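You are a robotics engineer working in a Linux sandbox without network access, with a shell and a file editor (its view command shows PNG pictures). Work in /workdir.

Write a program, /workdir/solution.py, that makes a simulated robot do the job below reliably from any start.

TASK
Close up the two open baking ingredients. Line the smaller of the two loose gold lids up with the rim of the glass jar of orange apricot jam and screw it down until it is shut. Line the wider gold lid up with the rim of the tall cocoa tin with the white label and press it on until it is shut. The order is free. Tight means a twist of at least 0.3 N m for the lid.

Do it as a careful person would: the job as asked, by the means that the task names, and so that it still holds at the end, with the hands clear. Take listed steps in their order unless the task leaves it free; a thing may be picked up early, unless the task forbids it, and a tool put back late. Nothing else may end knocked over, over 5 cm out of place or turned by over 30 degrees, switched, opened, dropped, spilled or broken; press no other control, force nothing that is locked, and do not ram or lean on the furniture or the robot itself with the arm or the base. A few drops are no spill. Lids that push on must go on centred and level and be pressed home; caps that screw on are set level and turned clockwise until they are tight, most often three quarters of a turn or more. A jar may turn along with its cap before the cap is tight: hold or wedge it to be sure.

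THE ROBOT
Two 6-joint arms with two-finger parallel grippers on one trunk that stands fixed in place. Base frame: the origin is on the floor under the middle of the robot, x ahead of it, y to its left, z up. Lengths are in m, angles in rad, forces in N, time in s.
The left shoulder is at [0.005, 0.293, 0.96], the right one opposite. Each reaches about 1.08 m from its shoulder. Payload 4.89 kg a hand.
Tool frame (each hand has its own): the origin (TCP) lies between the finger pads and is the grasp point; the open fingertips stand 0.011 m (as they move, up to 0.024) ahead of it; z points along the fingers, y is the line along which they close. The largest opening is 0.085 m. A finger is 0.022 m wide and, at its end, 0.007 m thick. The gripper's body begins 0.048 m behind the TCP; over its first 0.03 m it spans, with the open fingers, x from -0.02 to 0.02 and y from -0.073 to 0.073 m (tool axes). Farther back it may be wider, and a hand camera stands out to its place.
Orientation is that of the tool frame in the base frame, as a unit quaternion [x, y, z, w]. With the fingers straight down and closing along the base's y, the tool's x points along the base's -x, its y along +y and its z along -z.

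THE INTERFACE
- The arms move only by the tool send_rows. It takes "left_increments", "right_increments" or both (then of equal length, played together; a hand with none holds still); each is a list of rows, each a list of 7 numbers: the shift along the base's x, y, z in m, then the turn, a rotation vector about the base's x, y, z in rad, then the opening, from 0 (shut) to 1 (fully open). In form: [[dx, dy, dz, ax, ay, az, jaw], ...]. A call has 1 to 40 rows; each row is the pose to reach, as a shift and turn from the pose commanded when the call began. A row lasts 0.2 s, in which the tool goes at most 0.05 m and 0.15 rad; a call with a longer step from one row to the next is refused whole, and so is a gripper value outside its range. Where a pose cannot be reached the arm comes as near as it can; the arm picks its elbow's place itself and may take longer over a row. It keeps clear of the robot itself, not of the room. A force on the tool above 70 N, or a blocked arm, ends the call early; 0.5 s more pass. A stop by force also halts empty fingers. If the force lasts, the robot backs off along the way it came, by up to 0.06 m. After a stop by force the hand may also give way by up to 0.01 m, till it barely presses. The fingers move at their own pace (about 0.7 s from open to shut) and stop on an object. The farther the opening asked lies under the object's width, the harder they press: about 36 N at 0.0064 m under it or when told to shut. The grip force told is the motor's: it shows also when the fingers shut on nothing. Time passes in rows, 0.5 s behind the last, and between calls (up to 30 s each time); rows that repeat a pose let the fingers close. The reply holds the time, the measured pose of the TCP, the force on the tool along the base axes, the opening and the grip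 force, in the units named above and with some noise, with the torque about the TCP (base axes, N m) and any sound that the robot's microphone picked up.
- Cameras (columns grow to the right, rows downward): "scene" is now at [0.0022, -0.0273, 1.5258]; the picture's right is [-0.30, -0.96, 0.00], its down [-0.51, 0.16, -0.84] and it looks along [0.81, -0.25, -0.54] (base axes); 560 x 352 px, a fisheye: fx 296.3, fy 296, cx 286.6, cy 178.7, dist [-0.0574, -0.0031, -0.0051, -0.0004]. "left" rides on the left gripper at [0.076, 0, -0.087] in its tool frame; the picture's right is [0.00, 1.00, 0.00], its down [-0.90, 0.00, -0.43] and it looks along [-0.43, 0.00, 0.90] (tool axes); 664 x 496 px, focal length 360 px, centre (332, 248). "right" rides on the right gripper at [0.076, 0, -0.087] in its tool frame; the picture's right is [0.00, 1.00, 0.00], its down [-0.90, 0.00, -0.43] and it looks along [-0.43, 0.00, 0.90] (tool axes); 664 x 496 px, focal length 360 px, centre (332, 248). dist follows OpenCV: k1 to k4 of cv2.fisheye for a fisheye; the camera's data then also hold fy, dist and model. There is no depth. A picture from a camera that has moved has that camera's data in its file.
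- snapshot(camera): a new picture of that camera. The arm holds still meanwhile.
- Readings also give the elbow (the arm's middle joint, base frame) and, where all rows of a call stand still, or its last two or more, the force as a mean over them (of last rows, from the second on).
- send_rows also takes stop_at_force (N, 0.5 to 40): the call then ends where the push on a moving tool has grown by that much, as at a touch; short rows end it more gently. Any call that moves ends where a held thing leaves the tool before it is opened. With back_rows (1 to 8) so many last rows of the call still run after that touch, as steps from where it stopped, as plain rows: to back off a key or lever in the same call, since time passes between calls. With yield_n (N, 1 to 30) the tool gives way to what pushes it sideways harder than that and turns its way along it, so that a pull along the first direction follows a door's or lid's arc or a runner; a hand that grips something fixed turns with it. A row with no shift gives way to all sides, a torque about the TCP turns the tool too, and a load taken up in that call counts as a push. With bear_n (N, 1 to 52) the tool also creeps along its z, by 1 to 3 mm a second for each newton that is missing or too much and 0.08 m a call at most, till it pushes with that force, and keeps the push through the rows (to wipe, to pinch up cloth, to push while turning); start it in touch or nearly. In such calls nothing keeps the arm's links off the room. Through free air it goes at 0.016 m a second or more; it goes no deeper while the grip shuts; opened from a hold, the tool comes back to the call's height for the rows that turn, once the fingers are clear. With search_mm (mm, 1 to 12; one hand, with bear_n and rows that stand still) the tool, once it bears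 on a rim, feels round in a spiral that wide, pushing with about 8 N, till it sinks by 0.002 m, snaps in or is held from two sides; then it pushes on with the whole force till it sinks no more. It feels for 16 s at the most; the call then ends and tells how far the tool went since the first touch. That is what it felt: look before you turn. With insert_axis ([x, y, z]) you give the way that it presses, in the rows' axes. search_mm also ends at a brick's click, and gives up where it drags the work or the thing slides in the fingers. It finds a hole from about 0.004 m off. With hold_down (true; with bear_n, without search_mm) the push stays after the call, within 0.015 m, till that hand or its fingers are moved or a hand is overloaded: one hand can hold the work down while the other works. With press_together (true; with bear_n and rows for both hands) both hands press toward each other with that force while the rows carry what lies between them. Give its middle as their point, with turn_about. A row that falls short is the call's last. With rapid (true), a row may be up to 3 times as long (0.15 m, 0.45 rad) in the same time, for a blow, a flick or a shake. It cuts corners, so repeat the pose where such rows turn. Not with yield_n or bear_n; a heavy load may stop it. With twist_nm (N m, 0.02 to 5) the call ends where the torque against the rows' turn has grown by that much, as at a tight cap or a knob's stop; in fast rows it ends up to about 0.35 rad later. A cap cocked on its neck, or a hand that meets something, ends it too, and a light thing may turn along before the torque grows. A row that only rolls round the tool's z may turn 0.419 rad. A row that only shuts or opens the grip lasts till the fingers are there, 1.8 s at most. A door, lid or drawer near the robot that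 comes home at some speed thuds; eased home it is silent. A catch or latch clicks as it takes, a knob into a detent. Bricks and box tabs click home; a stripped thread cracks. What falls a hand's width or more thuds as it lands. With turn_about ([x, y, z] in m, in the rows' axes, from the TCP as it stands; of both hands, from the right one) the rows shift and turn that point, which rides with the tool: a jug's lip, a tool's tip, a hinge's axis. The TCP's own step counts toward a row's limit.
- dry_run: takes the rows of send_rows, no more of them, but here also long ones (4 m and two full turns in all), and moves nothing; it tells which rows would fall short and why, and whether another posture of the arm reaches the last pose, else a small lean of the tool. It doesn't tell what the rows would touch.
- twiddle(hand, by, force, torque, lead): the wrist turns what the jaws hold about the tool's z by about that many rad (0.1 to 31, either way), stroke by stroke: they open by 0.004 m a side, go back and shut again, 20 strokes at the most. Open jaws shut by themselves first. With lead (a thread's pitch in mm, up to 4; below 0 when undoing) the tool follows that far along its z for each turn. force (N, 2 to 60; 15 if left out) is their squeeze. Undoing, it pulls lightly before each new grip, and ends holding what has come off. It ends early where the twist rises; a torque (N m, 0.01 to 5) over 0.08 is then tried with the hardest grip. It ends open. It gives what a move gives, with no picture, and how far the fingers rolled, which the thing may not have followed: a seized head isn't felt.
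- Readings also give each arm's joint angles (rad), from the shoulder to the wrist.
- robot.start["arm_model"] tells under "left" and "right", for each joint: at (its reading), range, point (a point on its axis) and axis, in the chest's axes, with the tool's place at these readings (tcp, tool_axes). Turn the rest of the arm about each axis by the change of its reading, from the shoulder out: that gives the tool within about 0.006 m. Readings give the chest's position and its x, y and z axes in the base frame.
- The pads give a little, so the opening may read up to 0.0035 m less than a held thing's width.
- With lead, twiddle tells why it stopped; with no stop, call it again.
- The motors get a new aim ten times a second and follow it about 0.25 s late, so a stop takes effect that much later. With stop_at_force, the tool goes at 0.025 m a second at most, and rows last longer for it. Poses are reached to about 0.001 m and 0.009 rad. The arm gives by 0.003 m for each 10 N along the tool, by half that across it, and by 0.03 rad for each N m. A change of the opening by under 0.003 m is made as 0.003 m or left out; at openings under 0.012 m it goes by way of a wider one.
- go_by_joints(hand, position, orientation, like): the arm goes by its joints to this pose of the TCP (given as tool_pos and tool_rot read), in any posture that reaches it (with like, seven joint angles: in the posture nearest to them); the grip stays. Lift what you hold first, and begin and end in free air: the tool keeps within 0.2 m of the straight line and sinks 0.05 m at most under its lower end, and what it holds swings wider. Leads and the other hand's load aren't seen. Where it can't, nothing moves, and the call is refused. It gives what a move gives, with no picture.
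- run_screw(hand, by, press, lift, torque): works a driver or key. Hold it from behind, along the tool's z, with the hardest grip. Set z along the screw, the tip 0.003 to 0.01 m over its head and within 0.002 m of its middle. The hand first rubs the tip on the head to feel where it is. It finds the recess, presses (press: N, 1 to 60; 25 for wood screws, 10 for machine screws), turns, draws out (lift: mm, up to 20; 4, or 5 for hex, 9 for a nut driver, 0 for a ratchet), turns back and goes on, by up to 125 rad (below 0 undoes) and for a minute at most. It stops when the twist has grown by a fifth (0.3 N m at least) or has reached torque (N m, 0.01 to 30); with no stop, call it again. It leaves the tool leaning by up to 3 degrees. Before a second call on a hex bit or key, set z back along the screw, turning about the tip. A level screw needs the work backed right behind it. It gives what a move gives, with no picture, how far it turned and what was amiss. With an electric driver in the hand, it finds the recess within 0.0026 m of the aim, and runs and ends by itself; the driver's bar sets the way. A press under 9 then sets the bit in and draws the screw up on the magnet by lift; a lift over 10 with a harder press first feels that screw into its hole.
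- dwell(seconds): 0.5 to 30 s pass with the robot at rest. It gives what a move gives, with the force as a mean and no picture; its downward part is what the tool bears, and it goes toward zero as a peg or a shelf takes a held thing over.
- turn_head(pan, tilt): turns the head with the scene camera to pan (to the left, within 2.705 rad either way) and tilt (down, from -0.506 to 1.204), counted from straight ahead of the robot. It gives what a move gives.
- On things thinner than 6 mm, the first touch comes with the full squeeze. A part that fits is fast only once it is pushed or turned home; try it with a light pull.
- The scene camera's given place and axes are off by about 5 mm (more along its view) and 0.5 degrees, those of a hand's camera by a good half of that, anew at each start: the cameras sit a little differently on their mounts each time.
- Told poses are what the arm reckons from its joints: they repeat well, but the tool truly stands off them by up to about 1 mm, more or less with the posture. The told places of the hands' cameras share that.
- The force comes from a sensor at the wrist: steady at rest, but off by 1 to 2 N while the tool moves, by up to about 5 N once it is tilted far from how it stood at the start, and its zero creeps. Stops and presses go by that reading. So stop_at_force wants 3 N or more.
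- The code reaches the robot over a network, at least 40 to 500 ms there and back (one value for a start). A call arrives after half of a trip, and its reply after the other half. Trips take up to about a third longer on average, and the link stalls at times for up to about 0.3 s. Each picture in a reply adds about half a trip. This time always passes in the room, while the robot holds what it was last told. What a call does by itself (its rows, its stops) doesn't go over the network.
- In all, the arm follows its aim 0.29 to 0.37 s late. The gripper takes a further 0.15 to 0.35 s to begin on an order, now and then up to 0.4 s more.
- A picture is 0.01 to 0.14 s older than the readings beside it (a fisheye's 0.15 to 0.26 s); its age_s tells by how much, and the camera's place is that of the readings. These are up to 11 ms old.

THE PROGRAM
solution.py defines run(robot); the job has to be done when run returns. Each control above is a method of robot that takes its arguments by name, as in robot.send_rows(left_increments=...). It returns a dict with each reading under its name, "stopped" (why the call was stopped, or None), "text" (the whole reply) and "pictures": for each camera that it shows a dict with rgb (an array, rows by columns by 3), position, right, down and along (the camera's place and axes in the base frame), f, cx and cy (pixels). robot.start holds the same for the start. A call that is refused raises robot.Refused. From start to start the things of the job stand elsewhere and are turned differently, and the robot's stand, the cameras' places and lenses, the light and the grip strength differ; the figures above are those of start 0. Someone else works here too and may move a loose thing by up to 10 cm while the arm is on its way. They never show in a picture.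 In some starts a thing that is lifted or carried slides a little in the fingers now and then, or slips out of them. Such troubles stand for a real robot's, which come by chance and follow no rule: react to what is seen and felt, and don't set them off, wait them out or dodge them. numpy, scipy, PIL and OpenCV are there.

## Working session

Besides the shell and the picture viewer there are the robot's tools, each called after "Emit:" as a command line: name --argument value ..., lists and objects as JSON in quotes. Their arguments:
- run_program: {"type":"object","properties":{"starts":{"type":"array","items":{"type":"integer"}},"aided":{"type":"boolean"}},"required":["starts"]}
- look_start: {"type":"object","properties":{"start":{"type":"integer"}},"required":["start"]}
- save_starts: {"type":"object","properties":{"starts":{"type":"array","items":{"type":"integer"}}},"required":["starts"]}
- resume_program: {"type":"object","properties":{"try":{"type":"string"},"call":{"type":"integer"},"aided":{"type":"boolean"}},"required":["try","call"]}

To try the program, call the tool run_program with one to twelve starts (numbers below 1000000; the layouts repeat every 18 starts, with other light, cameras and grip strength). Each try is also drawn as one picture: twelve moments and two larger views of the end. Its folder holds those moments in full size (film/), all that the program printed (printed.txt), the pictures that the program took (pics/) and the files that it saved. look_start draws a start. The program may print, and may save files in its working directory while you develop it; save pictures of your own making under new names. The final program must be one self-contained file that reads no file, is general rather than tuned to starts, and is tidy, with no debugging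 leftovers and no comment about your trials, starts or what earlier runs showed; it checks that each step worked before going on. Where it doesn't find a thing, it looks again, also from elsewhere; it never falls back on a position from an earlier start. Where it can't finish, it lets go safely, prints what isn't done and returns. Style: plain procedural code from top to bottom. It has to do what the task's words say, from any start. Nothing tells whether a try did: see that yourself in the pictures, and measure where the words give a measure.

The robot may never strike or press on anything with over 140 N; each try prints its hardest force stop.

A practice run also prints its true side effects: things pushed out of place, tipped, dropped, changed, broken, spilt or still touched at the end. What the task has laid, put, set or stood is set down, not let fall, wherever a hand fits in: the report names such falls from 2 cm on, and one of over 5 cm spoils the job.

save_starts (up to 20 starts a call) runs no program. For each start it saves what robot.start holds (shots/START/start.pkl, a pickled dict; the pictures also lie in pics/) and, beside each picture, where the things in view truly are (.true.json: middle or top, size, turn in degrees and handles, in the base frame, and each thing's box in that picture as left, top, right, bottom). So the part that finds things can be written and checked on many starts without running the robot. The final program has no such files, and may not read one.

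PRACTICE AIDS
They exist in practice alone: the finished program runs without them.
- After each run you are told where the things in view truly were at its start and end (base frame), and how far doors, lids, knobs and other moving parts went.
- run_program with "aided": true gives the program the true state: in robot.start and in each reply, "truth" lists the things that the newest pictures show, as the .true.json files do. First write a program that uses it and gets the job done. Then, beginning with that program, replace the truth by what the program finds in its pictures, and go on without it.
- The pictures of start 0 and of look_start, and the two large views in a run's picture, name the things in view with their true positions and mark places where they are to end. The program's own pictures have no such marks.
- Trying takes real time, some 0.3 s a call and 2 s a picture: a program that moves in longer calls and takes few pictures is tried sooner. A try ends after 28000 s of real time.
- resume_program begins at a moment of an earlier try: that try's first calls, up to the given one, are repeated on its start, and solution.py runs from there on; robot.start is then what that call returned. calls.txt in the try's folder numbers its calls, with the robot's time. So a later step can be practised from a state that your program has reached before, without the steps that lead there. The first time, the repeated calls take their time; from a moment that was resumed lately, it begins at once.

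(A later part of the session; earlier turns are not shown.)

```bash
cd /workdir; cat src/a_head.py src/b_move.py
```

```text
"""Press the wide lid onto the cocoa tin, then screw the small lid onto the jam jar."""
import itertools
from types import SimpleNamespace

import cv2
import numpy as np
from scipy.optimize import least_squares
from scipy.spatial.transform import Rotation

ATTEMPTS = 12       # for each step
UP = np.array([0.0, 0.0, 1.0])
COUNTER = 0.9       # height of the worktop
TRAVEL = 1.08       # TCP height at which a hand and its lid clear all that stands on the worktop
RADIUS = {"tin": 0.042, "jar": 0.036, "wide": 0.043, "small": 0.031}
HEIGHT = {"tin": 0.126, "jar": 0.103, "wide": 0.018, "small": 0.014}
SEAT = {"wide": 0.005, "small": 0.007}          # a lid's top above the rim when it is loosely on
SHUT = {"wide": 0.003, "small": 0.004}          # and when it is shut
SEAT_SLACK = {"wide": 0.006, "small": 0.003}
VESSEL = {"wide": "tin", "small": "jar"}
TITLE = {"tin": "the cocoa tin", "jar": "the jam jar", "wide": "the wide lid", "small": "the small lid"}

SIDE = {"left": 1, "right": -1}
OTHER = {"left": "right", "right": "left"}
SHOULDER = {hand: np.array([0.06, 0.42 * side, 0.96]) for hand, side in SIDE.items()}
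PARK = {"left": np.array([0.42, 0.40, 1.2]), "right": np.array([0.42, -0.62, 1.2])}
REST = {"left": np.array([0.58, 0.12, 1.25]), "right": np.array([0.58, -0.28, 1.25])}
SPARE_REACH = 0.012
WRIST_RANGE = 2.7
CAMERA = np.array([0.076, 0.0, -0.087])
HULL = np.array(
    [(x, y, z) for x in (-0.011, 0.011) for y in (-0.052, 0.052) for z in (0.012, -0.012)]
    + [(x, y, z) for x in (-0.02, 0, 0.02) for y in (-0.075, -0.04, 0.04, 0.075) for z in (-0.025, -0.05, -0.08)]
    + [(0.042 * np.cos(a), 0.042 * np.sin(a), z) for a in np.arange(12) * np.pi / 6 for z in (-0.07, -0.12, -0.17)]
    + [(x, y, z) for x in (-0.058, 0.06, 0.08, 0.108) for y in (-0.02, 0, 0.02) for z in (-0.07, -0.11)])


class Setback(Exception):
    """A step did not work out; the things have to be looked at anew."""


# ---------------------------------------------------------------- arm geometry

def heading(angle):
    return np.array([np.cos(angle), np.sin(angle), 0.0])


def at_height(point, z):
    return np.array([point[0], point[1], z])


def attitude(yaw, tilt=0.0):
    """Fingers down with the camera behind them as seen along yaw, then swung forward by tilt."""
    return Rotation.from_euler("ZY", [yaw, np.pi - tilt])


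def arm_posture(hand, pos, rot):
    """Spare reach, heading of the arm's plane, and points along the wrist and forearm."""
    fingers = rot.apply(UP)
    wrist = pos - 0.242 * fingers - SHOULDER[hand]
    plane = np.arctan2(wrist[1], wrist[0]) + SIDE[hand] * np.arcsin(0.134 / max(np.hypot(*wrist[:2]), 0.14))
    ahead, across = heading(plane), heading(plane + np.pi / 2)
    link = np.cross(fingers, across)
    link /= np.linalg.norm(link)
    bend = wrist - 0.1 * link
    span = np.hypot(bend @ ahead, bend[2])
    rise = np.arctan2(bend[2], bend @ ahead) + np.arccos(min(1.0, (0.425**2 + span**2 - 0.392**2) / (0.85 * span)))
    corners = [wrist + 0.08 * fingers, wrist + 0.02 * link, bend - 0.02 * link,
               bend + SIDE[hand] * 0.145 * across, 0.425 * (np.cos(rise) * ahead + np.sin(rise) * UP)]
    points = np.concatenate([np.linspace(a, b, 10) for a, b in zip(corners, corners[1:])])
    return 0.817 - span, plane, points + SHOULDER[hand]


def bearing(hand, pos):
    """The yaw that leaves the wrist in the middle of its range with the fingers down at pos."""
    return arm_posture(hand, pos, attitude(0.0))[1]


def reachable(hand, pos, yaw, tilt):
    spare, plane, _ = arm_posture(hand, pos, attitude(yaw, tilt))
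    return spare >= SPARE_REACH and abs(yaw - plane) <= WRIST_RANGE


def room(job, name, place, ignore=()):
    """Smallest gap on the worktop from the named thing, if it were at place, to the other known things."""
    return min((np.linalg.norm((place - other)[:2]) - RADIUS[name] - RADIUS[known]
                for known, other in job.places.items() if known != name and known not in ignore), default=1.0)


def clearance(job, hand, pos, rot, ignore):
    """Smallest gap from the hand and forearm to the known things, leaving out those named in ignore."""
    arm = arm_posture(hand, pos, rot)[2]
    points = np.concatenate([pos + rot.apply(HULL), arm])
    girth = np.r_[np.zeros(len(HULL)), np.full(len(arm), 0.05)]
    gap = 1.0
    for name, place in job.places.items():
        if name not in ignore:
            beside = np.hypot(*(points - place)[:, :2].T) - RADIUS[name]
            above = points[:, 2] - (COUNTER + HEIGHT[name] + 0.008)
            gap = min(gap, (np.maximum(beside, above) - girth).min())
    return gap


# ---------------------------------------------------------------- moving

def reading(job, hand, name):
    return np.array(job.reply[f"{hand}_{name}"])


def tool_pose(job, hand):
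    return reading(job, hand, "tool_pos"), Rotation.from_quat(reading(job, hand, "tool_rot"))


def tool_height(job, hand):
    return reading(job, hand, "tool_pos")[2]


def tool_angles(job, hand):
    """The yaw and tilt that the hand aims at, with the yaw counted within the wrist's range."""
    pos, rot = job.aim[hand]
    _, closing, fingers = rot.as_matrix().T
    plane = arm_posture(hand, pos, rot)[1]
    yaw = plane + (np.arctan2(-closing[0], closing[1]) - plane + np.pi) % (2 * np.pi) - np.pi
    return yaw, np.arctan2(fingers @ heading(yaw), -fingers[2])


def rows_for(job, hand, poses):
    pos, rot = job.aim[hand]
    return {f"{hand}_increments": [[*(p - pos).tolist(), *(r * rot.inv()).as_rotvec().tolist(), job.jaw[hand]]
                                   for p, r in poses]}


def update_aim(job, hand, pos, rot):
    """Keep track of the commanded pose: the arm scatters about it, and leaves it only when it is stopped."""
    true_pos, true_rot = tool_pose(job, hand)
    miss = true_pos - pos
    job.aim[hand] = (pos + miss * np.where(np.abs(miss) > 0.0012, 1.0, 0.25),
                     true_rot if (true_rot * rot.inv()).magnitude() > 0.012 else rot)


def follow(job, hand, poses, **options):
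    """Send the hand through poses and let it settle; gives why it was stopped, or None."""
    poses, stopped = poses + poses[-1:], None
    while poses and not stopped:
        turns = [(rot * job.aim[hand][1].inv()).magnitude() for _, rot in poses[:40]]
        count = next((k for k, turn in enumerate(turns) if turn > 2.9), len(turns))
        job.reply = job.robot.send_rows(**rows_for(job, hand, poses[:count]), **options)
        update_aim(job, hand, *poses[count - 1])
        poses, stopped = poses[count:], job.reply["stopped"]
    if stopped and job.held[hand] and "left the tool" in stopped:
        raise Setback(f"{TITLE[job.held[hand]]} slipped out of the fingers")
    return stopped


def go(job, hand, pos, yaw=None, tilt=None, step=0.035, swing=0.12, **options):
    """Move the TCP straight to pos, drawing in on the way where the reach would run out."""
    start = np.r_[job.aim[hand][0], tool_angles(job, hand)]
    end = np.r_[pos, start[3] if yaw is None else yaw, start[4] if tilt is None else tilt]
    count = int(max(np.linalg.norm((end - start)[:3]) / step, np.abs(end - start)[3:].sum() / swing)) + 1
    poses = []
    for point in np.linspace(start, end, count + 1)[1:]:
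        rot = attitude(*point[3:])
        spare, plane, _ = arm_posture(hand, point[:3], rot)
        poses.append((point[:3] - 1.2 * max(0.0, SPARE_REACH / 2 - spare) * heading(plane), rot))
    return follow(job, hand, poses, **options)


def go_level(job, hand, z, **options):
    """Move straight up or down to height z."""
    return go(job, hand, at_height(job.aim[hand][0], z), **options)


def settle_at(job, hand, pos, yaw=None, tilt=None, **options):
    """Move through free air and make sure of arriving."""
    for _ in range(3):
        stopped = go(job, hand, pos, yaw, tilt, **options)
        if stopped and "left the tool" not in stopped:
            raise Setback(f"the {hand} hand was stopped: {stopped}")
        if np.abs(tool_pose(job, hand)[0] - pos).max() < 0.0012:
            return
    raise Setback(f"the {hand} hand falls short of its aim")


def rise(job, hand):
    for _ in range(2):
        if tool_height(job, hand) < TRAVEL - 0.008:
            go_level(job, hand, TRAVEL, step=0.02)


def travel(job, hand, pos, yaw, tilt):
    """Go to a pose at or above travel height, rising first."""
    rise(job, hand)
    settle_at(job, hand, pos, yaw, tilt)


def park(job, hand):
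    if np.linalg.norm(tool_pose(job, hand)[0] - PARK[hand]) > 0.02:
        travel(job, hand, PARK[hand], 0.0, 0.0)


def set_jaw(job, hand, opening):
    """Open or shut the fingers; gives the width that they come to."""
    job.jaw[hand] = opening
    follow(job, hand, [job.aim[hand]] * 2)
    return float(reading(job, hand, "grip_width"))


def feel_down(job, hand, z, step=0.002, force=4):
    """Sink toward height z; tells whether something was touched on the way."""
    return bool(go_level(job, hand, z, step=step, stop_at_force=force))


def bear_down(job, hand, force, rows):
    """Push straight down with force for a while and ease off; gives the TCP's height and the moment under load."""
    follow(job, hand, [job.aim[hand]] * rows, bear_n=force, insert_axis=[0, 0, -1])
    loaded = tool_height(job, hand), reading(job, hand, "moment")
    ease_off(job, hand)
    return loaded


def ease_off(job, hand):
    """Take back the push that the arm's give has stored."""
    go_level(job, hand, tool_height(job, hand) + 0.00058 * max(0.0, reading(job, hand, "wrist_force")[2]))
```

```bash
cd /workdir; cat src/f_carry.py
```

```text
# ---------------------------------------------------------------- carrying a lid

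GRIP_DEPTH = {"wide": 0.0040, "small": -0.0055}     # of the TCP below the lid's top
OPENING = {"wide": 1.0, "small": 0.9}
ENTRY = {"wide": 0.025, "small": 0.0}               # the fingers come down this far beyond the lid's middle
GRIP_WIDTH = {"wide": (0.081, 0.087), "small": (0.058, 0.064)}
TILTS = (0.0, -0.09, -0.18, -0.27, -0.36, -0.45)
LEAN = -0.45                                        # tilt of both hands when one passes a lid to the other
MEETING = {hand: np.array([0.62, -0.15 * side, 1.39]) for hand, side in SIDE.items()}


def nearest_hands(point):
    return sorted(SIDE, key=lambda hand: np.linalg.norm(point - SHOULDER[hand]))


def choose_yaw(job, hand, pos, tilt, ignore, wish, entry=0.0, yaws=None):
    """A yaw for coming straight down to pos, or entry beyond it, clear of other things and facing from the light."""
    best, best_merit = None, -np.inf
    for yaw in yaws or bearing(hand, pos) + np.linspace(-WRIST_RANGE, WRIST_RANGE, 55):
        ends = pos, pos + entry * heading(yaw)
        if all(reachable(hand, at_height(end, z), yaw, tilt) for end in ends for z in (pos[2], TRAVEL)):
            gap = min(clearance(job, hand, end, attitude(yaw, tilt), ignore) for end in ends)
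            merit = min(gap, 0.035) - 0.005 * max(np.cos(yaw), -0.5) - 0.0005 * abs(yaw - wish)
            if gap > 0.004 and merit > best_merit:
                best, best_merit = yaw, merit
    return best


def look_down_on(job, hand, point, wish):
    """A view from straight above point, or as nearly as the arm allows, with a yaw near wish."""
    yaws = sorted(bearing(hand, point) + np.linspace(-WRIST_RANGE, WRIST_RANGE, 37), key=lambda yaw: abs(yaw - wish))
    for tilt, yaw in itertools.product((-0.07, -0.25, -0.45, -0.65), yaws):
        pos = point - attitude(yaw, tilt).apply(CAMERA + [-0.014, 0, 0.2])
        pos[2] = max(pos[2], TRAVEL)
        if reachable(hand, pos, yaw, tilt):
            park(job, OTHER[hand])
            travel(job, hand, pos, yaw, tilt)
            return take_view(job, hand)
    raise Setback(f"the {hand} hand cannot get above its work")


def measure(job, view, name):
    """Put the thing's place right by this view; tells whether it was already nearly so."""
    guess = job.places[name]
    place = (fit_lying_lid if name in VESSEL else fit_mouth)(view, name, guess)
    if place is None:
        raise Setback(f"{TITLE[name]} is no longer where it was")
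    job.places[name] = place
    return np.linalg.norm(place - guess) < 0.003


def locate(job, hand, name, wish):
    """The middle of the thing's top, measured from straight above."""
    for _ in range(3):
        if measure(job, look_down_on(job, hand, job.places[name], wish), name):
            return job.places[name]
    raise Setback(f"{TITLE[name]} does not keep its place")


def grip_point(lid, top, tilt=0.0):
    return top - (GRIP_DEPTH[lid] + 0.008 * tilt) * UP


def at_work(lid, top):
    """The things that the hand is meant to come close to when the lid's top is at top."""
    return (lid, VESSEL[lid]) if top[2] > COUNTER + HEIGHT[VESSEL[lid]] else (lid,)


def choose_touch(job, top, ignore):
    for tilt, hand in itertools.product(TILTS, nearest_hands(top)):
        yaw = choose_yaw(job, hand, top + 0.024 * UP, tilt, ignore, tool_angles(job, hand)[0])
        if yaw is not None:
            return hand, yaw, tilt
    raise Setback("no hand reaches the lid")


def touch(job, lid):
    """Set the shut fingertips on the middle of the lid; gives the hand and the way from its TCP to the touch."""
    hand, yaw, tilt = choose_touch(job, job.places[lid], at_work(lid, job.places[lid]))
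    top = locate(job, hand, lid, yaw)
    tip = attitude(yaw, tilt).apply([0.011 * np.sign(tilt), 0, 0.024])
    job.jaw[hand] = 0.0
    travel(job, hand, at_height(top - tip, TRAVEL), yaw, tilt)
    settle_at(job, hand, top - tip + 0.016 * UP, yaw, tilt, stop_at_force=6)
    support = job.places[VESSEL[lid]][2] if lies_on_vessel(job, lid) else COUNTER
    if not feel_down(job, hand, support - tip[2] - 0.006):
        raise Setback(f"the fingertips do not meet {TITLE[lid]}")
    return hand, tip


def press_on(job, lid, force):
    """Press on the middle of the lid; gives the height at which the fingertips end."""
    hand, tip = touch(job, lid)
    level = bear_down(job, hand, force, rows=10)[0] + tip[2]
    print(". !pressed", round(level, 4))
    rise(job, hand)
    set_jaw(job, hand, 1.0)
    return level


def lies_top_up(job, lid):
    """Feel whether the lid has its top or its hollow uppermost, and how high a top is."""
    level, top = press_on(job, lid, 5), job.places[lid]
    if level < top[2] - HEIGHT[lid] / 2:
        return False
    if abs(level - top[2]) > 0.003:
        job.places[lid] = at_height(top, level)
    return True


def free_spots(job, lid):
    """Free places for the lid's top, at or beside where a lid has lain before, those with ample room first."""
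    spots = [at_height(spot + [0, shift, 0], COUNTER + HEIGHT[lid])
             for shift in (0.0, 0.04, -0.04, 0.08, -0.08) for spot in job.spots]
    return sorted((spot for spot in spots if room(job, lid, spot) > 0.01),
                  key=lambda spot: -min(room(job, lid, spot), 0.05))


def draw_out(job, lid):
    """Draw the lid over the worktop with the fingertips, to the first free spot that has a free way to it."""
    hand, tip = touch(job, lid)
    start, (pos, rot) = job.places[lid], job.aim[hand]
    for goal in free_spots(job, lid):
        gaps = [min(room(job, lid, top), clearance(job, hand, top - tip, rot, (lid,)))
                for top in np.linspace(start, goal, 12)]
        if np.linalg.norm(goal - start) > 0.025 and min(gaps) > min(gaps[0] - 0.001, 0.005):
            go(job, hand, at_height(goal - tip, pos[2]), step=0.004, bear_n=6, insert_axis=[0, 0, -1])
            job.places[lid] = goal
            print(". !drawn", start.round(3), goal.round(3))
            break
    rise(job, hand)
    set_jaw(job, hand, 1.0)


def choose_carry(job, lid, start, goal):
    """Hand, yaw and tilt for taking the lid at start so that it can be set down at goal, or None."""
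    for tilt, hand in itertools.product(TILTS, nearest_hands(goal)):
        yaws = [choose_yaw(job, hand, grip_point(lid, top), tilt, at_work(lid, top), 0.0, entry)
                for top, entry in ((start, ENTRY[lid]), (goal, 0.0))]
        if None not in yaws:
            return hand, yaws[0], tilt
    return None


def grasp(job, lid, hand, yaw, tilt):
    """Slide the fingers level onto the lid, so that it cannot jam, and shut them; tells whether it is centred."""
    hover = job.places[lid] + 0.019 * UP
    settle_at(job, hand, hover, yaw, tilt, stop_at_force=6)
    if not measure(job, take_view(job, hand), lid):
        raise Setback(f"{TITLE[lid]} has been moved")
    grip = grip_point(lid, job.places[lid], tilt)
    settle_at(job, hand, at_height(grip + ENTRY[lid] * heading(yaw), hover[2]), yaw, tilt)
    if feel_down(job, hand, grip[2], force=5) or go(job, hand, grip, step=0.002, stop_at_force=12):
        raise Setback(f"the fingers do not get around {TITLE[lid]}")
    width = set_jaw(job, hand, 0.0)
    job.places[lid], _ = fit_lid(take_view(job, hand), lid, job.places[lid] - 0.006 * heading(yaw), LEVEL,
                                 (0.01, 0.003, 0), attitude(yaw))
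    print(". !grasp", round(np.degrees(yaw) % 22.5), width, round((job.places[lid] - grip) @ heading(yaw) * 1e3, 1))
    return GRIP_WIDTH[lid][0] < width < GRIP_WIDTH[lid][1] and np.linalg.norm((job.places[lid] - grip)[:2]) < 0.004


def note_grip(job, lid, hand, tilt):
    pos, rot = tool_pose(job, hand)
    job.held[hand], job.grip[hand] = lid, (rot.inv().apply(job.places.pop(lid) - pos), tilt)
    print(". !grip", (job.grip[hand][0] * 1e3).round(1), round(tilt, 2))


def pick_up(job, lid, hand, yaw, tilt):
    """Take the lid and lift it; where the fingers push it along, they try another side of its rim."""
    top = locate(job, hand, lid, yaw)
    job.jaw[hand] = OPENING[lid]
    travel(job, hand, at_height(top, TRAVEL), yaw, tilt)
    for turn in (0.2, 0.1, 0.2, 0.1, 0.2):
        if grasp(job, lid, hand, yaw, tilt):
            note_grip(job, lid, hand, tilt)
            return rise(job, hand)
        set_jaw(job, hand, OPENING[lid])
        go(job, hand, job.aim[hand][0] + ENTRY[lid] / 2 * heading(yaw), step=0.003)
        go_level(job, hand, top[2] + 0.019, step=0.005)
        yaw = choose_yaw(job, hand, grip_point(lid, job.places[lid]), tilt, at_work(lid, top), 0.0, ENTRY[lid],
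                         [yaw - turn, yaw + turn])
        if yaw is None:
            break
    raise Setback(f"the fingers miss {TITLE[lid]}")


def carry_yaw(job, hand, top, yaws=None):
    """A yaw with which the held lid can be lowered until its top is at top, or None."""
    offset, tilt = job.grip[hand]
    ignore = at_work(job.held[hand], top)
    return choose_yaw(job, hand, top + offset[2] * UP, tilt, ignore, tool_angles(job, hand)[0], yaws=yaws)


def carry_pose(job, hand, top, yaw):
    """Position and tilt of the hand that put the held lid level with its top at top."""
    offset, tilt = job.grip[hand]
    return top - attitude(yaw, tilt).apply(offset), tilt


def let_go(job, hand, top):
    lid, job.held[hand] = job.held[hand], None
    job.places[lid] = top
    set_jaw(job, hand, OPENING[lid])
    go_level(job, hand, tool_height(job, hand) + 0.03, step=0.003)
    rise(job, hand)


def lay_down(job, hand, spots):
    """Set the held lid down on the worktop at the first of these spots that serves."""
    for spot in spots:
        yaw = carry_yaw(job, hand, spot)
        if yaw is not None:
            pos, tilt = carry_pose(job, hand, spot, yaw)
            park(job, OTHER[hand])
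            travel(job, hand, at_height(pos, TRAVEL), yaw, tilt)
            if not feel_down(job, hand, pos[2] + 0.03, step=0.02):
                feel_down(job, hand, pos[2] - 0.02)
                return let_go(job, hand, spot)
    raise Setback(f"there is no room to lay {TITLE[job.held[hand]]} down")


def take_over(job, lid, giver):
    """Take the lid from above out of the hand that holds it from below, with the fingers crosswise."""
    taker, (pos, rot), across = OTHER[giver], tool_pose(job, giver), tool_angles(job, giver)[0]
    top, yaw = pos + rot.apply(job.grip[giver][0]) + HEIGHT[lid] * UP, across - SIDE[giver] * np.pi / 2
    go(job, taker, at_height(MEETING[giver] + [0, 0.3 * SIDE[taker], 0], top[2] + 0.04), yaw, LEAN)
    job.jaw[taker] = OPENING[lid]
    settle_at(job, taker, top + 0.04 * UP, yaw, LEAN)
    job.places[lid], _ = fit_lid(take_view(job, taker), lid, top, LEVEL, (0.014, 0.002, 0.016), attitude(across))
    if not grasp(job, lid, taker, yaw, LEAN):
        raise Setback(f"the {taker} hand misses {TITLE[lid]}")
    note_grip(job, lid, taker, LEAN)
    job.held[giver] = None
    set_jaw(job, giver, OPENING[lid])


def part_hands(job, giver):
    """Take the upper hand off the lower one, then swing the lower one back."""
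    taker, above = OTHER[giver], MEETING[giver] + 0.065 * UP
    go_level(job, taker, above[2], step=0.003)
    go(job, taker, above + [0, 0.3 * SIDE[taker], 0])
    go(job, giver, MEETING[giver], tilt=np.pi / 2)
    go(job, giver, at_height(MEETING[giver], 1.2), tilt=0.0)


def choose_turn(job, lid):
    """Hand and yaw for taking the lid in order to turn it over, or None."""
    top = job.places[lid]
    for hand in nearest_hands(top):
        yaw = choose_yaw(job, hand, grip_point(lid, top), LEAN, at_work(lid, top), 0.0, ENTRY[lid])
        if yaw is not None:
            return hand, yaw
    return None


def plan_for(job, lid, choose):
    """The plan that choose() gives, once the lid is out of any place that is too tight or too far for it."""
    if not lies_on_vessel(job, lid) and (room(job, lid, job.places[lid]) < 0.03 or choose() is None):
        draw_out(job, lid)
    plan = choose()
    if plan is None:
        raise Setback(f"no hand can deal with {TITLE[lid]} where it lies")
    print(". plan", plan)
    return plan


def turn_over(job, lid):
    """Pick up a lid that lies hollow up, swing the hand under it, and have the other hand lay it down top up."""
    giver, yaw = plan_for(job, lid, lambda: choose_turn(job, lid))
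    pick_up(job, lid, giver, yaw, LEAN)
    go(job, giver, MEETING[giver], bearing(giver, MEETING[giver]), np.pi / 2)
    settle_at(job, giver, MEETING[giver], tilt=np.pi + LEAN)
    take_over(job, lid, giver)
    part_hands(job, giver)
    lay_down(job, OTHER[giver], free_spots(job, lid))


def fetch(job, lid, seat):
    """Get the lid, top up, into a hand that can take it to seat."""
    if not lies_top_up(job, lid):
        turn_over(job, lid)
    pick_up(job, lid, *plan_for(job, lid, lambda: choose_carry(job, lid, job.places[lid], seat)))


def check_grip(job, hand):
    """Tell whether the held lid has slid, and make sure that it still sits well enough for its rim."""
    slid, clear = track_held_lid(job, hand, take_view(job, hand))
    sideways, _, depth = job.grip[hand][0]
    if slid and (not clear or abs(sideways) > 0.008 or not -0.008 < depth + GRIP_DEPTH[job.held[hand]] < 0.004):
        raise Setback(f"{TITLE[job.held[hand]]} has slid too far in the fingers")
    return slid


def next_aim(catches):
    """The sideways shift that most likely lets the lid in, given where it caught on the rim and on which side."""
    shifts = 0.00025 * np.array(list(itertools.product(range(-16, 17), range(-16, 17), [0])))
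    odds = (1 + (shifts**2).sum(axis=1) / 0.0015**2)**-2.5
    for shift, side in catches:
        apart = np.linalg.norm(shifts - shift, axis=1)
        odds *= np.clip(apart / 0.001, 0.25, 1) * np.exp(2 * (shifts - shift) @ side / (apart + 1e-4))
    return shifts[((np.linalg.norm(shifts - shifts[:, None], axis=2) < 0.00072) @ odds).argmax()]


def seat_lid(job, hand, seat, first_yaw):
    """Lower the held lid until its top is at seat; where it catches on the rim, lift, shift and turn it a little."""
    lid, catches = job.held[hand], []
    yaws = [yaw for yaw in first_yaw + np.array([0.0, 0.13, -0.13]) if carry_yaw(job, hand, seat, [yaw]) is not None]
    for yaw in (yaws * 15)[:15]:
        home, tilt = carry_pose(job, hand, seat, yaw)
        hover = home + next_aim(catches) + (HEIGHT[lid] + 0.002) * UP
        if np.linalg.norm((hover - job.aim[hand][0])[:2]) > 0.008:
            travel(job, hand, at_height(hover, TRAVEL), yaw, tilt)
        settle_at(job, hand, hover, yaw, tilt, stop_at_force=6)
        unloaded = reading(job, hand, "moment")
        touched = feel_down(job, hand, home[2] - 0.008)
        height, moment = bear_down(job, hand, 7, rows=4) if touched else (None, None)
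        if check_grip(job, hand):
            catches = []
        elif not touched:
            raise Setback(f"{TITLE[lid]} does not meet the rim")
        elif height < home[2] + SEAT_SLACK[lid]:
            print(". !seated", len(catches), round((height - home[2]) * 1e3, 1), (attitude(yaw, 0).inv().apply(tool_pose(job, hand)[0] - home)[:2] * 1e3).round(1))
            return
        else:
            side = np.cross(UP, moment - unloaded)
            catches.append((at_height(tool_pose(job, hand)[0] - home, 0), side / (np.linalg.norm(side) + 0.02)))
            print(". caught", round((height - home[2]) * 1e3, 1), (catches[-1][0] * 1e3).round(1), (side / 7 * 1e3).round(0))
        go_level(job, hand, hover[2], step=0.005)
    raise Setback(f"{TITLE[lid]} does not go onto the rim")


def put_on(job, lid):
    """Fetch the lid and set it on its vessel; gives the hand, which still holds it, and the place of the lid's top."""
    vessel = VESSEL[lid]
    job.seated.discard(lid)
    if lid not in job.held.values():
        fetch(job, lid, job.places[vessel] + SEAT[lid] * UP)
    hand = next(hand for hand in SIDE if job.held[hand] == lid)
    yaw = carry_yaw(job, hand, job.places[vessel] + SEAT[lid] * UP)
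    if yaw is None:
        raise Setback(f"{TITLE[lid]} needs another grip")
    seat = locate(job, hand, vessel, yaw) + SEAT[lid] * UP
    check_grip(job, hand)
    seat_lid(job, hand, seat, yaw)
    job.seated.add(lid)
    return hand, seat
```

```bash
cd /workdir; cat src/g_close.py
```

```text
# ---------------------------------------------------------------- closing the tin

def close_tin(job):
    if not is_set(job, "wide"):
        hand, seat = put_on(job, "wide")
        feel_down(job, hand, tool_height(job, hand) - 0.012, force=30)
        ease_off(job, hand)
        let_go(job, hand, seat)
    proud = press_on(job, "wide", 40) - job.places["tin"][2]
    if proud > HEIGHT["wide"] / 2:
        job.seated.discard("wide")
    if abs(proud - SHUT["wide"]) > 0.003:
        raise Setback("the wide lid is not home")
    print(f"the cocoa tin is shut: its lid's top is {proud * 1000:.1f} mm above the rim")


# ---------------------------------------------------------------- closing the jar

JAM = ("jar", "small")
HOLD_TILT = np.radians(60)
STROKE = 0.8        # the turning hand swings this far to either side of the holding hand
CAP_OPENING = 0.88
TIGHT = 0.35        # twist that has to be read, with a margin for the sensor's noise
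JAR_WIDTH = (0.064, 0.076)
JAR_GRIP = COUNTER + 0.072
LEAST_TURN = 2.5    # a cap that binds sooner is cocked


def hold_path(jar, yaw):
    """Poses of the left hand on its way to a side grip of the jar: above, before it and around it."""
    grip = at_height(jar, COUNTER + 0.052) - 0.008 * attitude(yaw, HOLD_TILT).apply(UP)
    before = grip - 0.075 * heading(yaw)
    return [at_height(before, TRAVEL + 0.07), before, grip]


def hold_yaws(job, jar):
    """The yaws from which the left hand gets at the jar, the one with the most room first."""
    merits = {}
    for yaw in np.radians(np.arange(-70, 31, 5)):
        path, rot = hold_path(jar, yaw), attitude(yaw, HOLD_TILT)
        if all(arm_posture("left", pos, rot)[0] >= SPARE_REACH for pos in path):
            gap = min(clearance(job, "left", pos, rot, JAM) for pos in np.linspace(path[1], path[2], 4))
            if gap > 0.002:
                merits[yaw] = min(gap, 0.04) - 0.01 * abs(yaw + 0.4)
    return sorted(merits, key=merits.get, reverse=True)


def arms_fit(job, cap, yaw):
    """Whether the left hand can come in from yaw and the right one can then come back, look and turn the cap."""
    left = [job.aim["left"]] + [(pos, attitude(yaw, HOLD_TILT)) for pos in hold_path(cap, yaw)]
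    right = [job.aim["right"], (at_height(cap, TRAVEL), attitude(yaw + STROKE))]
    right += [(grip_point("small", cap), attitude(yaw + swing)) for swing in (STROKE, 0.0, -STROKE)]
    rows = {**rows_for(job, "left", left + left[-1:] * len(right)),
            **rows_for(job, "right", [(PARK["right"], attitude(0.0))] * len(left) + right)}
    text = job.robot.dry_run(**rows)["text"]
    print(". fit", round(np.degrees(yaw)), text[:150])
    return "fall short" not in text


def choose_move(job, start, goal):
    """Yaw and tilt with which the right hand can move the jar straight from start to goal, or None."""
    path = np.linspace(at_height(start, JAR_GRIP), at_height(goal, JAR_GRIP), 12)
    ends = [at_height(end, z) for end in (start, goal) for z in (JAR_GRIP, TRAVEL)]
    if min(room(job, "jar", pos, JAM) for pos in path) < 0.01:
        return None
    for tilt in TILTS:
        yaws = [yaw for yaw in bearing("right", goal) + np.linspace(-2.4, 2.4, 25)
                if all(reachable("right", end, yaw, tilt) for end in ends)]
        gaps = [min(clearance(job, "right", pos, attitude(yaw, tilt), JAM) for pos in path) for yaw in yaws]
        if max(gaps, default=0) > 0.008:
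            return yaws[np.argmax(gaps)], tilt
    return None


def move_jar(job, goal):
    """Carry the jar to goal just above the worktop, with the right hand around it from above."""
    plan = choose_move(job, job.places["jar"], goal)
    if plan is None:
        raise Setback("there is no free way for the jar")
    start = locate(job, "right", "small" if lies_on_vessel(job, "small") else "jar", plan[0])
    job.jaw["right"] = 1.0
    travel(job, "right", at_height(start, TRAVEL), *plan)
    if feel_down(job, "right", JAR_GRIP, step=0.004) or not JAR_WIDTH[0] < set_jaw(job, "right", 0.0) < JAR_WIDTH[1]:
        raise Setback("the right hand missed the jar")
    go_level(job, "right", JAR_GRIP + 0.008, step=0.002)
    blocked = go(job, "right", at_height(goal, JAR_GRIP + 0.008), step=0.004, stop_at_force=8)
    feel_down(job, "right", JAR_GRIP - 0.004)
    set_jaw(job, "right", 1.0)
    rise(job, "right")
    if blocked:
        raise Setback("the jar did not get to its new place")
    for name in JAM:
        if name == "jar" or lies_on_vessel(job, name):
            job.places[name] = at_height(goal, job.places[name][2])


def better_place(job):
    """The nearest other place, amid the things of the job, where both hands can work on the jar."""
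    jar = job.places["jar"]
    known = np.array([*job.spots, *job.places.values()])
    xs, ys = (np.arange(known[:, k].min() - 0.04 * k, known[:, k].max() + 0.05, 0.02) for k in (0, 1))
    for goal in sorted((np.array([x, y, jar[2]]) for x in xs for y in ys), key=lambda goal: np.linalg.norm(goal - jar)):
        if (np.linalg.norm(goal - jar) > 0.025 and reachable("right", at_height(goal, TRAVEL), 0.0, 0.0)
                and sum(yaw < 0.1 for yaw in hold_yaws(job, goal)) >= 2
                and choose_move(job, jar, goal) and choose_move(job, goal, job.jar_home)):
            return goal
    raise Setback("the left hand cannot get at the jar")


def choose_hold(job):
    """The yaw from which the left hand is to hold the jar, which is first moved aside if there is none."""
    for _ in range(3):
        cap = locate(job, "right", "small", 0.0)
        job.places["jar"] = at_height(cap, job.places["jar"][2])
        for yaw in hold_yaws(job, cap):
            if arms_fit(job, cap, yaw):
                return yaw
        if job.jar_home is None:
            job.jar_home = job.places["jar"]
        move_jar(job, better_place(job))
    raise Setback("the left hand cannot get at the jar")


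def hold_jar(job, yaw):
    above, before, grip = hold_path(job.places["jar"], yaw)
    park(job, "right")
    job.jaw["left"] = 1.0
    travel(job, "left", above, yaw, HOLD_TILT)
    job.holding = yaw
    settle_at(job, "left", before, yaw, HOLD_TILT, stop_at_force=6)
    settle_at(job, "left", grip, yaw, HOLD_TILT, step=0.004, stop_at_force=5)
    if not JAR_WIDTH[0] < set_jaw(job, "left", 0.0) < JAR_WIDTH[1]:
        raise Setback("the left hand missed the jar")


def release_jar(job):
    """Open both hands and take them away from the jar."""
    set_jaw(job, "right", CAP_OPENING)
    park(job, "right")
    set_jaw(job, "left", 1.0)
    above, before, _ = hold_path(job.places["jar"], job.holding)
    if tool_height(job, "left") < before[2] + 0.01:
        go(job, "left", before, step=0.008)
    go(job, "left", above)
    job.holding = None
    park(job, "left")


def grip_cap(job, cap, yaw):
    set_jaw(job, "right", CAP_OPENING)
    settle_at(job, "right", grip_point("small", cap), yaw, 0.0, stop_at_force=8)
    unloaded = reading(job, "right", "moment")[2]
    if not GRIP_WIDTH["small"][0] < set_jaw(job, "right", 0.0) < GRIP_WIDTH["small"][1]:
        raise Setback("the fingers missed the lid on the jar")
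    return unloaded


def twist_cap(job, cap, yaw):
    """Turn the cap clockwise, stroke by stroke, until it resists; gives the greatest twist that it bore."""
    twist = 0.0
    for _ in range(6):
        unloaded = grip_cap(job, cap, yaw + STROKE)
        stopped = go(job, "right", job.aim["right"][0], yaw - STROKE, swing=0.06, bear_n=6, twist_nm=0.45)
        job.turned += yaw + STROKE - tool_angles(job, "right")[0]
        ease_off(job, "right")
        if stopped or reading(job, "right", "moment")[2] - unloaded > 0.25:
            for _ in range(8):
                go(job, "right", job.aim["right"][0], tool_angles(job, "right")[0] - 0.015)
                twist = max(twist, reading(job, "right", "moment")[2] - unloaded)
                if twist > 0.5:
                    break
            if twist > TIGHT:
                break
    return twist


def close_jar(job):
    if not is_set(job, "small"):
        let_go(job, *put_on(job, "small"))
        job.turned = 0.0
    job.jaw["right"] = CAP_OPENING
    yaw = choose_hold(job)
    print(". !hold", round(np.degrees(yaw)))
    lookout = job.aim["right"][0], *tool_angles(job, "right")
    hold_jar(job, yaw)
    travel(job, "right", *lookout)
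    measure(job, take_view(job, "right"), "small")
    cap = at_height(job.places["small"], job.places["jar"][2] + SEAT["small"])
    travel(job, "right", at_height(cap, TRAVEL), yaw + STROKE, 0.0)
    twist = twist_cap(job, cap, yaw)
    release_jar(job)
    if twist <= TIGHT or job.turned < LEAST_TURN:
        raise Setback("the small lid does not screw down")
    print(f"the jam jar is shut: its lid turned {np.degrees(job.turned):.0f} degrees and bore {twist:.2f} N m")


def put_jar_back(job):
    if np.linalg.norm(job.places["jar"] - job.jar_home) > 0.01:
        move_jar(job, job.jar_home)


# ---------------------------------------------------------------- the job

EMPTY = 0.008       # fingers that shut further than this hold nothing


def get_clear(job):
    """After a setback: take the hands off the work and lay down what they still carry."""
    if job.holding is not None:
        release_jar(job)
    for hand in SIDE:
        if not job.held[hand] and reading(job, hand, "grip_width") > EMPTY:
            set_jaw(job, hand, 1.0)
    for hand in SIDE:
        if tool_angles(job, hand)[1] > 1.2:
            part_hands(job, hand)
    for hand in SIDE:
        rise(job, hand)
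        if job.held[hand] and set_jaw(job, hand, 0.0) > EMPTY:
            lay_down(job, hand, free_spots(job, job.held[hand]))
        job.held[hand] = None
        set_jaw(job, hand, 1.0)


def attempt(job, step, *arguments):
    """Run a step; tells whether it went through."""
    try:
        step(job, *arguments)
    except (Setback, job.robot.Refused) as setback:
        print(f"setback: {setback}")
        return False
    return True


def persist(job, step, *wanted):
    """Look for the wanted things and try the step, anew after each setback; tells whether it went through."""
    for _ in range(ATTEMPTS):
        if attempt(job, survey, wanted) and attempt(job, step):
            return True
        for _ in range(3):
            if attempt(job, get_clear):
                break
    return False


def run(robot):
    job = SimpleNamespace(robot=robot, reply=robot.start, jaw=dict.fromkeys(SIDE, 1.0), held=dict.fromkeys(SIDE),
                          grip={}, mount={}, places={}, spots=[], seated=set(), holding=None, turned=0.0,
                          jar_home=None)
    job.aim = {hand: tool_pose(job, hand) for hand in SIDE}
    if not persist(job, close_tin, "wide", "tin"):
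        print("not done: the cocoa tin is not shut")
    if not persist(job, close_jar, "small", "jar"):
        print("not done: the jam jar is not shut")
    if job.jar_home is not None and not persist(job, put_jar_back, "jar"):
        print("not done: the jam jar is not back in its place")
    for hand in SIDE:
        attempt(job, travel, hand, REST[hand], 0.0, 0.0)
```

```bash
cd /workdir; cat src/c_cam.py src/d_find.py src/e_fit.py
```

```text
# ---------------------------------------------------------------- pictures

FREE_ROWS = 300     # the fingers stay below this row of a hand camera's picture


def make_view(picture, mount):
    """A picture with its camera's place and projection, corrected by mount (turn, shift)."""
    axes = np.array([picture["right"], picture["down"], picture["along"]], float).T
    lens = np.array([[picture["f"], 0, picture["cx"]], [0, picture["f"], picture["cy"]], [0, 0, 1]])
    return SimpleNamespace(rgb=picture["rgb"], eye=np.array(picture["position"]) + axes @ mount[3:],
                           matrix=lens @ (axes @ Rotation.from_rotvec(mount[:3]).as_matrix()).T)


def take_picture(job, hand):
    return job.robot.snapshot(camera=hand)["pictures"][hand]


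def take_view(job, hand):
    return make_view(take_picture(job, hand), job.mount[hand])


def project(view, points):
    rays = (points - view.eye) @ view.matrix.T
    return rays[..., :2] / rays[..., 2:]


def onto_counter(view, pixels):
    rays = np.c_[pixels, np.ones(len(pixels))] @ np.linalg.inv(view.matrix).T
    return view.eye + rays * (COUNTER - view.eye[2]) / rays[:, 2:]


def plan_view(view, image, corner, cell, size):
    """The image as a map of the level plane through corner; columns run along x, rows along y."""
    homography = view.matrix @ np.c_[[cell, 0, 0], [0, cell, 0], corner - view.eye]
    return cv2.warpPerspective(image, homography, size, flags=cv2.INTER_LINEAR | cv2.WARP_INVERSE_MAP)


def free_area(view):
    mask = np.zeros(view.rgb.shape[:2], np.float32)
    mask[4:FREE_ROWS, 4:-4] = 1
    return mask


def match_counter(first, second, reach):
    """Pixels of two views that show the same specks of the worktop."""
    size, half = 600, 12
    cell = (first.eye[2] - COUNTER) / 400
    middle = np.mean([onto_counter(view, [[332, 150]])[0] for view in (first, second)], axis=0)
    corner = middle - np.array([1, 1, 0]) * cell * size / 2
    maps, shared = [], np.ones((size, size), np.float32)
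    for view in (first, second):
        grey = plan_view(view, view.rgb.mean(axis=2, dtype=np.float32), corner, cell, (size, size))
        maps.append(cv2.GaussianBlur(grey, (0, 0), 1) - cv2.GaussianBlur(grey, (0, 0), 5))
        shared *= plan_view(view, free_area(view), corner, cell, (size, size))
    shared = cv2.erode(shared, np.ones((2 * half + 1, 2 * half + 1)))
    wide, pairs = half + reach, []
    for y, x in itertools.product(range(wide, size - wide, 2 * half), repeat=2):
        if shared[y, x] < 0.99:
            continue
        fit = cv2.matchTemplate(maps[1][y - wide:y + wide + 1, x - wide:x + wide + 1],
                                maps[0][y - half:y + half + 1, x - half:x + half + 1], cv2.TM_CCOEFF_NORMED)
        j, i = np.unravel_index(fit.argmax(), fit.shape)
        if fit[j, i] < 0.7 or min(i, j) == 0 or max(i, j) == 2 * reach:
            continue
        before, after = np.array([fit[j, i - 1], fit[j - 1, i]]), np.array([fit[j, i + 1], fit[j + 1, i]])
        sharpness = 2 * fit[j, i] - before - after
        if sharpness.min() > 0.05:
            shift = np.array([i, j]) - reach + (after - before) / (2 * sharpness)
            pairs.append([[x, y, 0], [x + shift[0], y + shift[1], 0]])
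    points = corner + cell * np.reshape(pairs, (-1, 2, 3))
    return project(first, points[:, 0]), project(second, points[:, 1])


def mismatch(mount, pictures, matches, spread):
    views = [make_view(picture, mount) for picture in pictures]
    gaps = [(onto_counter(views[i], a) - onto_counter(views[j], b))[:, :2] for (i, j), (a, b) in matches.items()]
    return np.r_[np.concatenate(gaps).ravel() / 0.0005, mount / spread]


def calibrate(pictures):
    """How the camera really sits on its mount: the turn and shift that make its views of the worktop agree."""
    mount, spread = np.zeros(6), np.repeat([0.005, 0.003], 3)
    for reach, loss in ((18, "soft_l1"), (5, "cauchy")):
        views = [make_view(picture, mount) for picture in pictures]
        matches = {(i, j): match_counter(views[i], views[j], reach)
                   for i, j in itertools.combinations(range(len(views)), 2)}
        mount = least_squares(mismatch, mount, loss=loss, x_scale=spread, args=(pictures, matches, spread)).x
    return mount


# ---------------------------------------------------------------- finding the things

MAP_CORNER, MAP_CELL, MAP_SIZE = np.array([0.40, -0.66]), 0.0015, (440, 800)
CIRCLE = {"tin": 0.0385, "jar": 0.0355, "wide": 0.040, "small": 0.0297}
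JAM_LEVEL = 0.068
STATIONS = [{"left": [(0.68, 0.20), (0.68, 0.02)], "right": [(0.68, -0.34), (0.68, -0.16)]},
            {"left": [(0.58, 0.10), (0.78, 0.20), (0.68, 0.38)],
             "right": [(0.58, -0.08), (0.78, -0.24), (0.68, -0.50)]}]


def yellowness(rgb):
    rgb = rgb.astype(np.float32)
    return (rgb[..., 1] - rgb[..., 2]) / (rgb.max(axis=-1) + 20)


def circle_map(view, name, height):
    """For each place on the map, how well the view shows the thing's circle at that height, from 0 to 1."""
    radius, corner = CIRCLE[name], at_height(MAP_CORNER, COUNTER + height)
    colour = yellowness(view.rgb)
    image = np.sqrt(view.rgb.mean(axis=2, dtype=np.float32) / 255) if name == "tin" else np.clip(colour, 0, 0.4)
    image, free, warm = (plan_view(view, layer, corner, MAP_CELL, MAP_SIZE)
                         for layer in (image, free_area(view), np.float32(colour > 0.18)))
    slope = cv2.Sobel(image, -1, 1, 0, scale=1 / 8) + 1j * cv2.Sobel(image, -1, 0, 1, scale=1 / 8)
    edges = cv2.blur(np.dstack([(slope**2).real, (slope**2).imag, np.abs(slope)**2]), (2, 2), anchor=(0, 0))
    edges = edges[..., :2] / (edges[..., 2:] + 0.02**2) * free[..., None]
    steps = np.arange(-32, 33) * MAP_CELL
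    offset = steps + 1j * steps[:, None] + (1 + 1j) * MAP_CELL / 2
    ring = np.exp(-0.5 * ((np.abs(offset) - radius) / 0.001)**2)
    ring, disc = ring / ring.sum(), np.abs(offset) < 0.8 * radius
    turn = ring * np.exp(2j * np.angle(offset))
    roundness = cv2.filter2D(edges[..., 0], -1, turn.real) + cv2.filter2D(edges[..., 1], -1, turn.imag)
    fill = cv2.filter2D(warm, -1, disc / disc.sum())
    return np.maximum(roundness, 0) * (1 - fill if name == "tin" else np.minimum(1, 2 * fill))


def find(views, name, heights, least, taken):
    """Where, at one of these heights, the views best agree on the thing's circle; None if they do not."""
    places = MAP_CORNER + MAP_CELL * np.dstack(np.meshgrid(*map(np.arange, MAP_SIZE)))
    found = None
    for height in heights:
        score = np.sort([circle_map(view, name, height) for view in views], axis=0)[-3:].mean(axis=0)
        for place in taken:
            score[np.linalg.norm(places - place[:2], axis=2) < 0.045] = 0
        best = np.unravel_index(score.argmax(), score.shape)
        print(". find", name, height, places[best].round(3), score[best].round(2))
        if score[best] > least:
            least, found = score[best], at_height(places[best], COUNTER + height)
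    return found


def identify(job, views):
    """The middle of the top of each thing that the views show."""
    places = {}
    for lid, vessel in VESSEL.items():
        if lid not in job.held.values():
            place = find(views, lid, [HEIGHT[lid]], 0.62, places.values())
            if place is None:
                place = find(views, lid, HEIGHT[vessel] + np.linspace(0.004, HEIGHT[lid], 3), 0.35, places.values())
                if place is not None:
                    places[vessel] = at_height(place, COUNTER + HEIGHT[vessel])
            if place is not None:
                places[lid] = place
    for vessel, height in (("tin", HEIGHT["tin"]), ("jar", JAM_LEVEL)):
        if vessel not in places:
            place = find(views, vessel, [height], 0.35, places.values())
            if place is not None:
                places[vessel] = at_height(place, COUNTER + HEIGHT[vessel])
    return places


def lies_on_vessel(job, lid):
    return lid in job.places and job.places[lid][2] > COUNTER + HEIGHT[VESSEL[lid]]


def is_set(job, lid):
    return lid in job.seated and lies_on_vessel(job, lid)


def survey(job, wanted):
    """Look over the worktop with both hands, and from further places if a thing is missing or in an odd place."""
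    views = []
    for stations in STATIONS:
        for hand in SIDE:
            park(job, OTHER[hand])
            pictures = []
            for k, station in enumerate(stations[hand]):
                for yaw in (-1.5, 0.0, 1.5)[::(-1)**k]:
                    travel(job, hand, at_height(station, 1.2), yaw, 0.0)
                    pictures.append(take_picture(job, hand))
            if hand not in job.mount:
                job.mount[hand] = calibrate(pictures)
            views += [make_view(picture, job.mount[hand]) for picture in pictures]
        job.places = identify(job, views)
        job.spots += [job.places[lid] for lid in VESSEL if lid in job.places and job.places[lid][2] < COUNTER + 0.02]
        missing = [name for name in wanted if name not in job.places and name not in job.held.values()]
        if not missing and all(is_set(job, lid) for lid in VESSEL if lies_on_vessel(job, lid)):
            return
    if missing:
        raise Setback("cannot find " + " or ".join(TITLE[name] for name in missing))


# ---------------------------------------------------------------- measuring closely

SPOKES = np.array([heading(a) for a in np.arange(90) * np.pi / 45])
LEVEL = Rotation.identity()
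MOUTH = {"tin": np.arange(0.0370, 0.0400, 0.0003), "jar": np.arange(0.0235, 0.0300, 0.0003)}
MOUTH_CLEAR = {"tin": 0.25, "jar": 0.06}
LID_SHAPE = {"wide": (0.0400, 0.0410, 0.0165, 0.0338),      # top radius, skirt radius and depth, groove radius
             "small": (0.0295, 0.0303, 0.0137, 0.0241)}


def sample(view, image, points):
    pixels = project(view, points).astype(np.float32).reshape(len(points), -1, 2)
    values = cv2.remap(image, pixels, None, cv2.INTER_LINEAR, borderMode=cv2.BORDER_REPLICATE)
    return values.reshape(points.shape[:-1] + image.shape[2:])


def climb(score, spans):
    """The offset, within about spans, at which score(offsets, blur) peaks, searched on ever finer grids."""
    best, step, counts = np.zeros(3), 0.0008, np.round(np.array(spans) / 0.0008)
    for blur in (0.0007, 0.0005, 0.0004, 0.0004):
        trials = best + step * np.array(list(itertools.product(*(np.arange(-n, n + 1) for n in counts))))
        scores = np.concatenate([score(part, blur) for part in np.array_split(trials, len(trials) // 500 + 1)])
        best, step, counts = trials[scores.argmax()], step / 2, 2 * np.sign(counts)
    return best, scores.max()


def fit_mouth(view, name, guess):
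    """Middle of the tin's or jar's mouth seen from above, where its rings are concentric, or None."""
    image = np.sqrt(view.rgb.astype(np.float32) / 255)

    def score(offsets, blur):
        middles, radii = guess + offsets[:, None, None], MOUTH[name][:, None, None]
        inner, outer = (sample(view, image, middles + (radii + gap) * SPOKES) for gap in (-blur, blur))
        return (np.tanh((outer - inner) / 0.08).mean(axis=2)**2).mean(axis=(1, 2))

    offset, quality = climb(score, (0.01, 0.01, 0))
    print(". mouth", name, np.round(offset * 1e3, 1), round(quality, 2))
    return guess + offset if quality > MOUTH_CLEAR[name] else None


def lid_images(view):
    """Where the picture is gold or glaring, and its colours in two gradations."""
    shade = view.rgb.astype(np.float32) / 255
    return np.clip(np.maximum(yellowness(view.rgb) / 0.3, (shade[..., 1] - 0.9) / 0.08), 0, 1), shade, np.sqrt(shade)


def line_contrast(view, shade, points, across):
    before, line, after = (sample(view, shade, points + side * across) for side in (-1, 0, 1))
    return (np.maximum(0, ((line - before) * (line - after)).sum(axis=2)) + 1e-4)**0.25


def lid_evidence(view, name, images, tops, frame, blur):
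    """For each trial place of a lid's top, with its axes along frame: how the gold ends at its outline,
    how sharp that outline is, and the contrast of its groove and of its near edge."""
    top_radius, skirt_radius, skirt_depth, groove_radius = LID_SHAPE[name]
    gold, shade, tone = images
    tops, spokes = tops[:, None], frame.apply(SPOKES)
    near = ((view.eye - tops) * spokes).sum(axis=2) > skirt_radius
    skirt = skirt_radius * spokes - skirt_depth * frame.apply(UP)
    outline = tops + np.where(near[..., None], skirt, top_radius * spokes)
    ending, edge = (sample(view, image, outline - gap * spokes) - sample(view, image, outline + gap * spokes)
                    for image, gap in ((gold, blur + 0.001), (tone, blur)))
    return np.mean([ending / np.sqrt(np.abs(ending) + 0.02), np.tanh(np.linalg.norm(edge, axis=2) / 0.15),
                    line_contrast(view, shade, tops + groove_radius * spokes, 0.0017 * spokes),
                    line_contrast(view, shade, tops + (top_radius - 0.0006) * spokes, 0.002 * spokes) * near], axis=2).T


def fit_lid(view, name, guess, frame, spans, axes=LEVEL):
    """The middle of the lid's top, sought within spans of guess along axes, and how well it fits there."""
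    images = lid_images(view)

    def score(offsets, blur):
        return lid_evidence(view, name, images, guess + axes.apply(offsets), frame, blur) @ [0.4, 1, 0.7, 1]

    offset, quality = climb(score, spans)
    print(". lid", name, np.round(offset * 1e3, 1), round(quality, 2), lid_evidence(view, name, images, guess + axes.apply(offset[None]), frame, 0.0005)[0].round(2))
    return guess + axes.apply(offset), quality


def fit_lying_lid(view, name, guess):
    """Middle of the top of a lid that lies level near guess, or None."""
    top, quality = fit_lid(view, name, guess, LEVEL, (0.012, 0.012, 0))
    return top if quality > 1.08 else None


def track_held_lid(job, hand, view):
    """Whether the held lid has slid in the fingers and whether it is seen clearly; notes where it sits now."""
    pos, rot = tool_pose(job, hand)
    offset, tilt = job.grip[hand]
    known = (view, job.held[hand], pos + rot.apply(offset), rot * attitude(0.0, tilt).inv())
    _, stayed = fit_lid(*known, (0.001, 0.001, 0), rot)
    top, moved = fit_lid(*known, (0.014, 0.001, 0.022), rot)
    seen = rot.inv().apply(top - pos)
    slid = moved > stayed + 0.12 and np.linalg.norm(seen - offset) > 0.0025
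    if slid:
        print(". !slid", (seen * 1e3).round(1), round(moved - stayed, 2))
        job.grip[hand] = seen, tilt
    return slid, moved > 1.5
```

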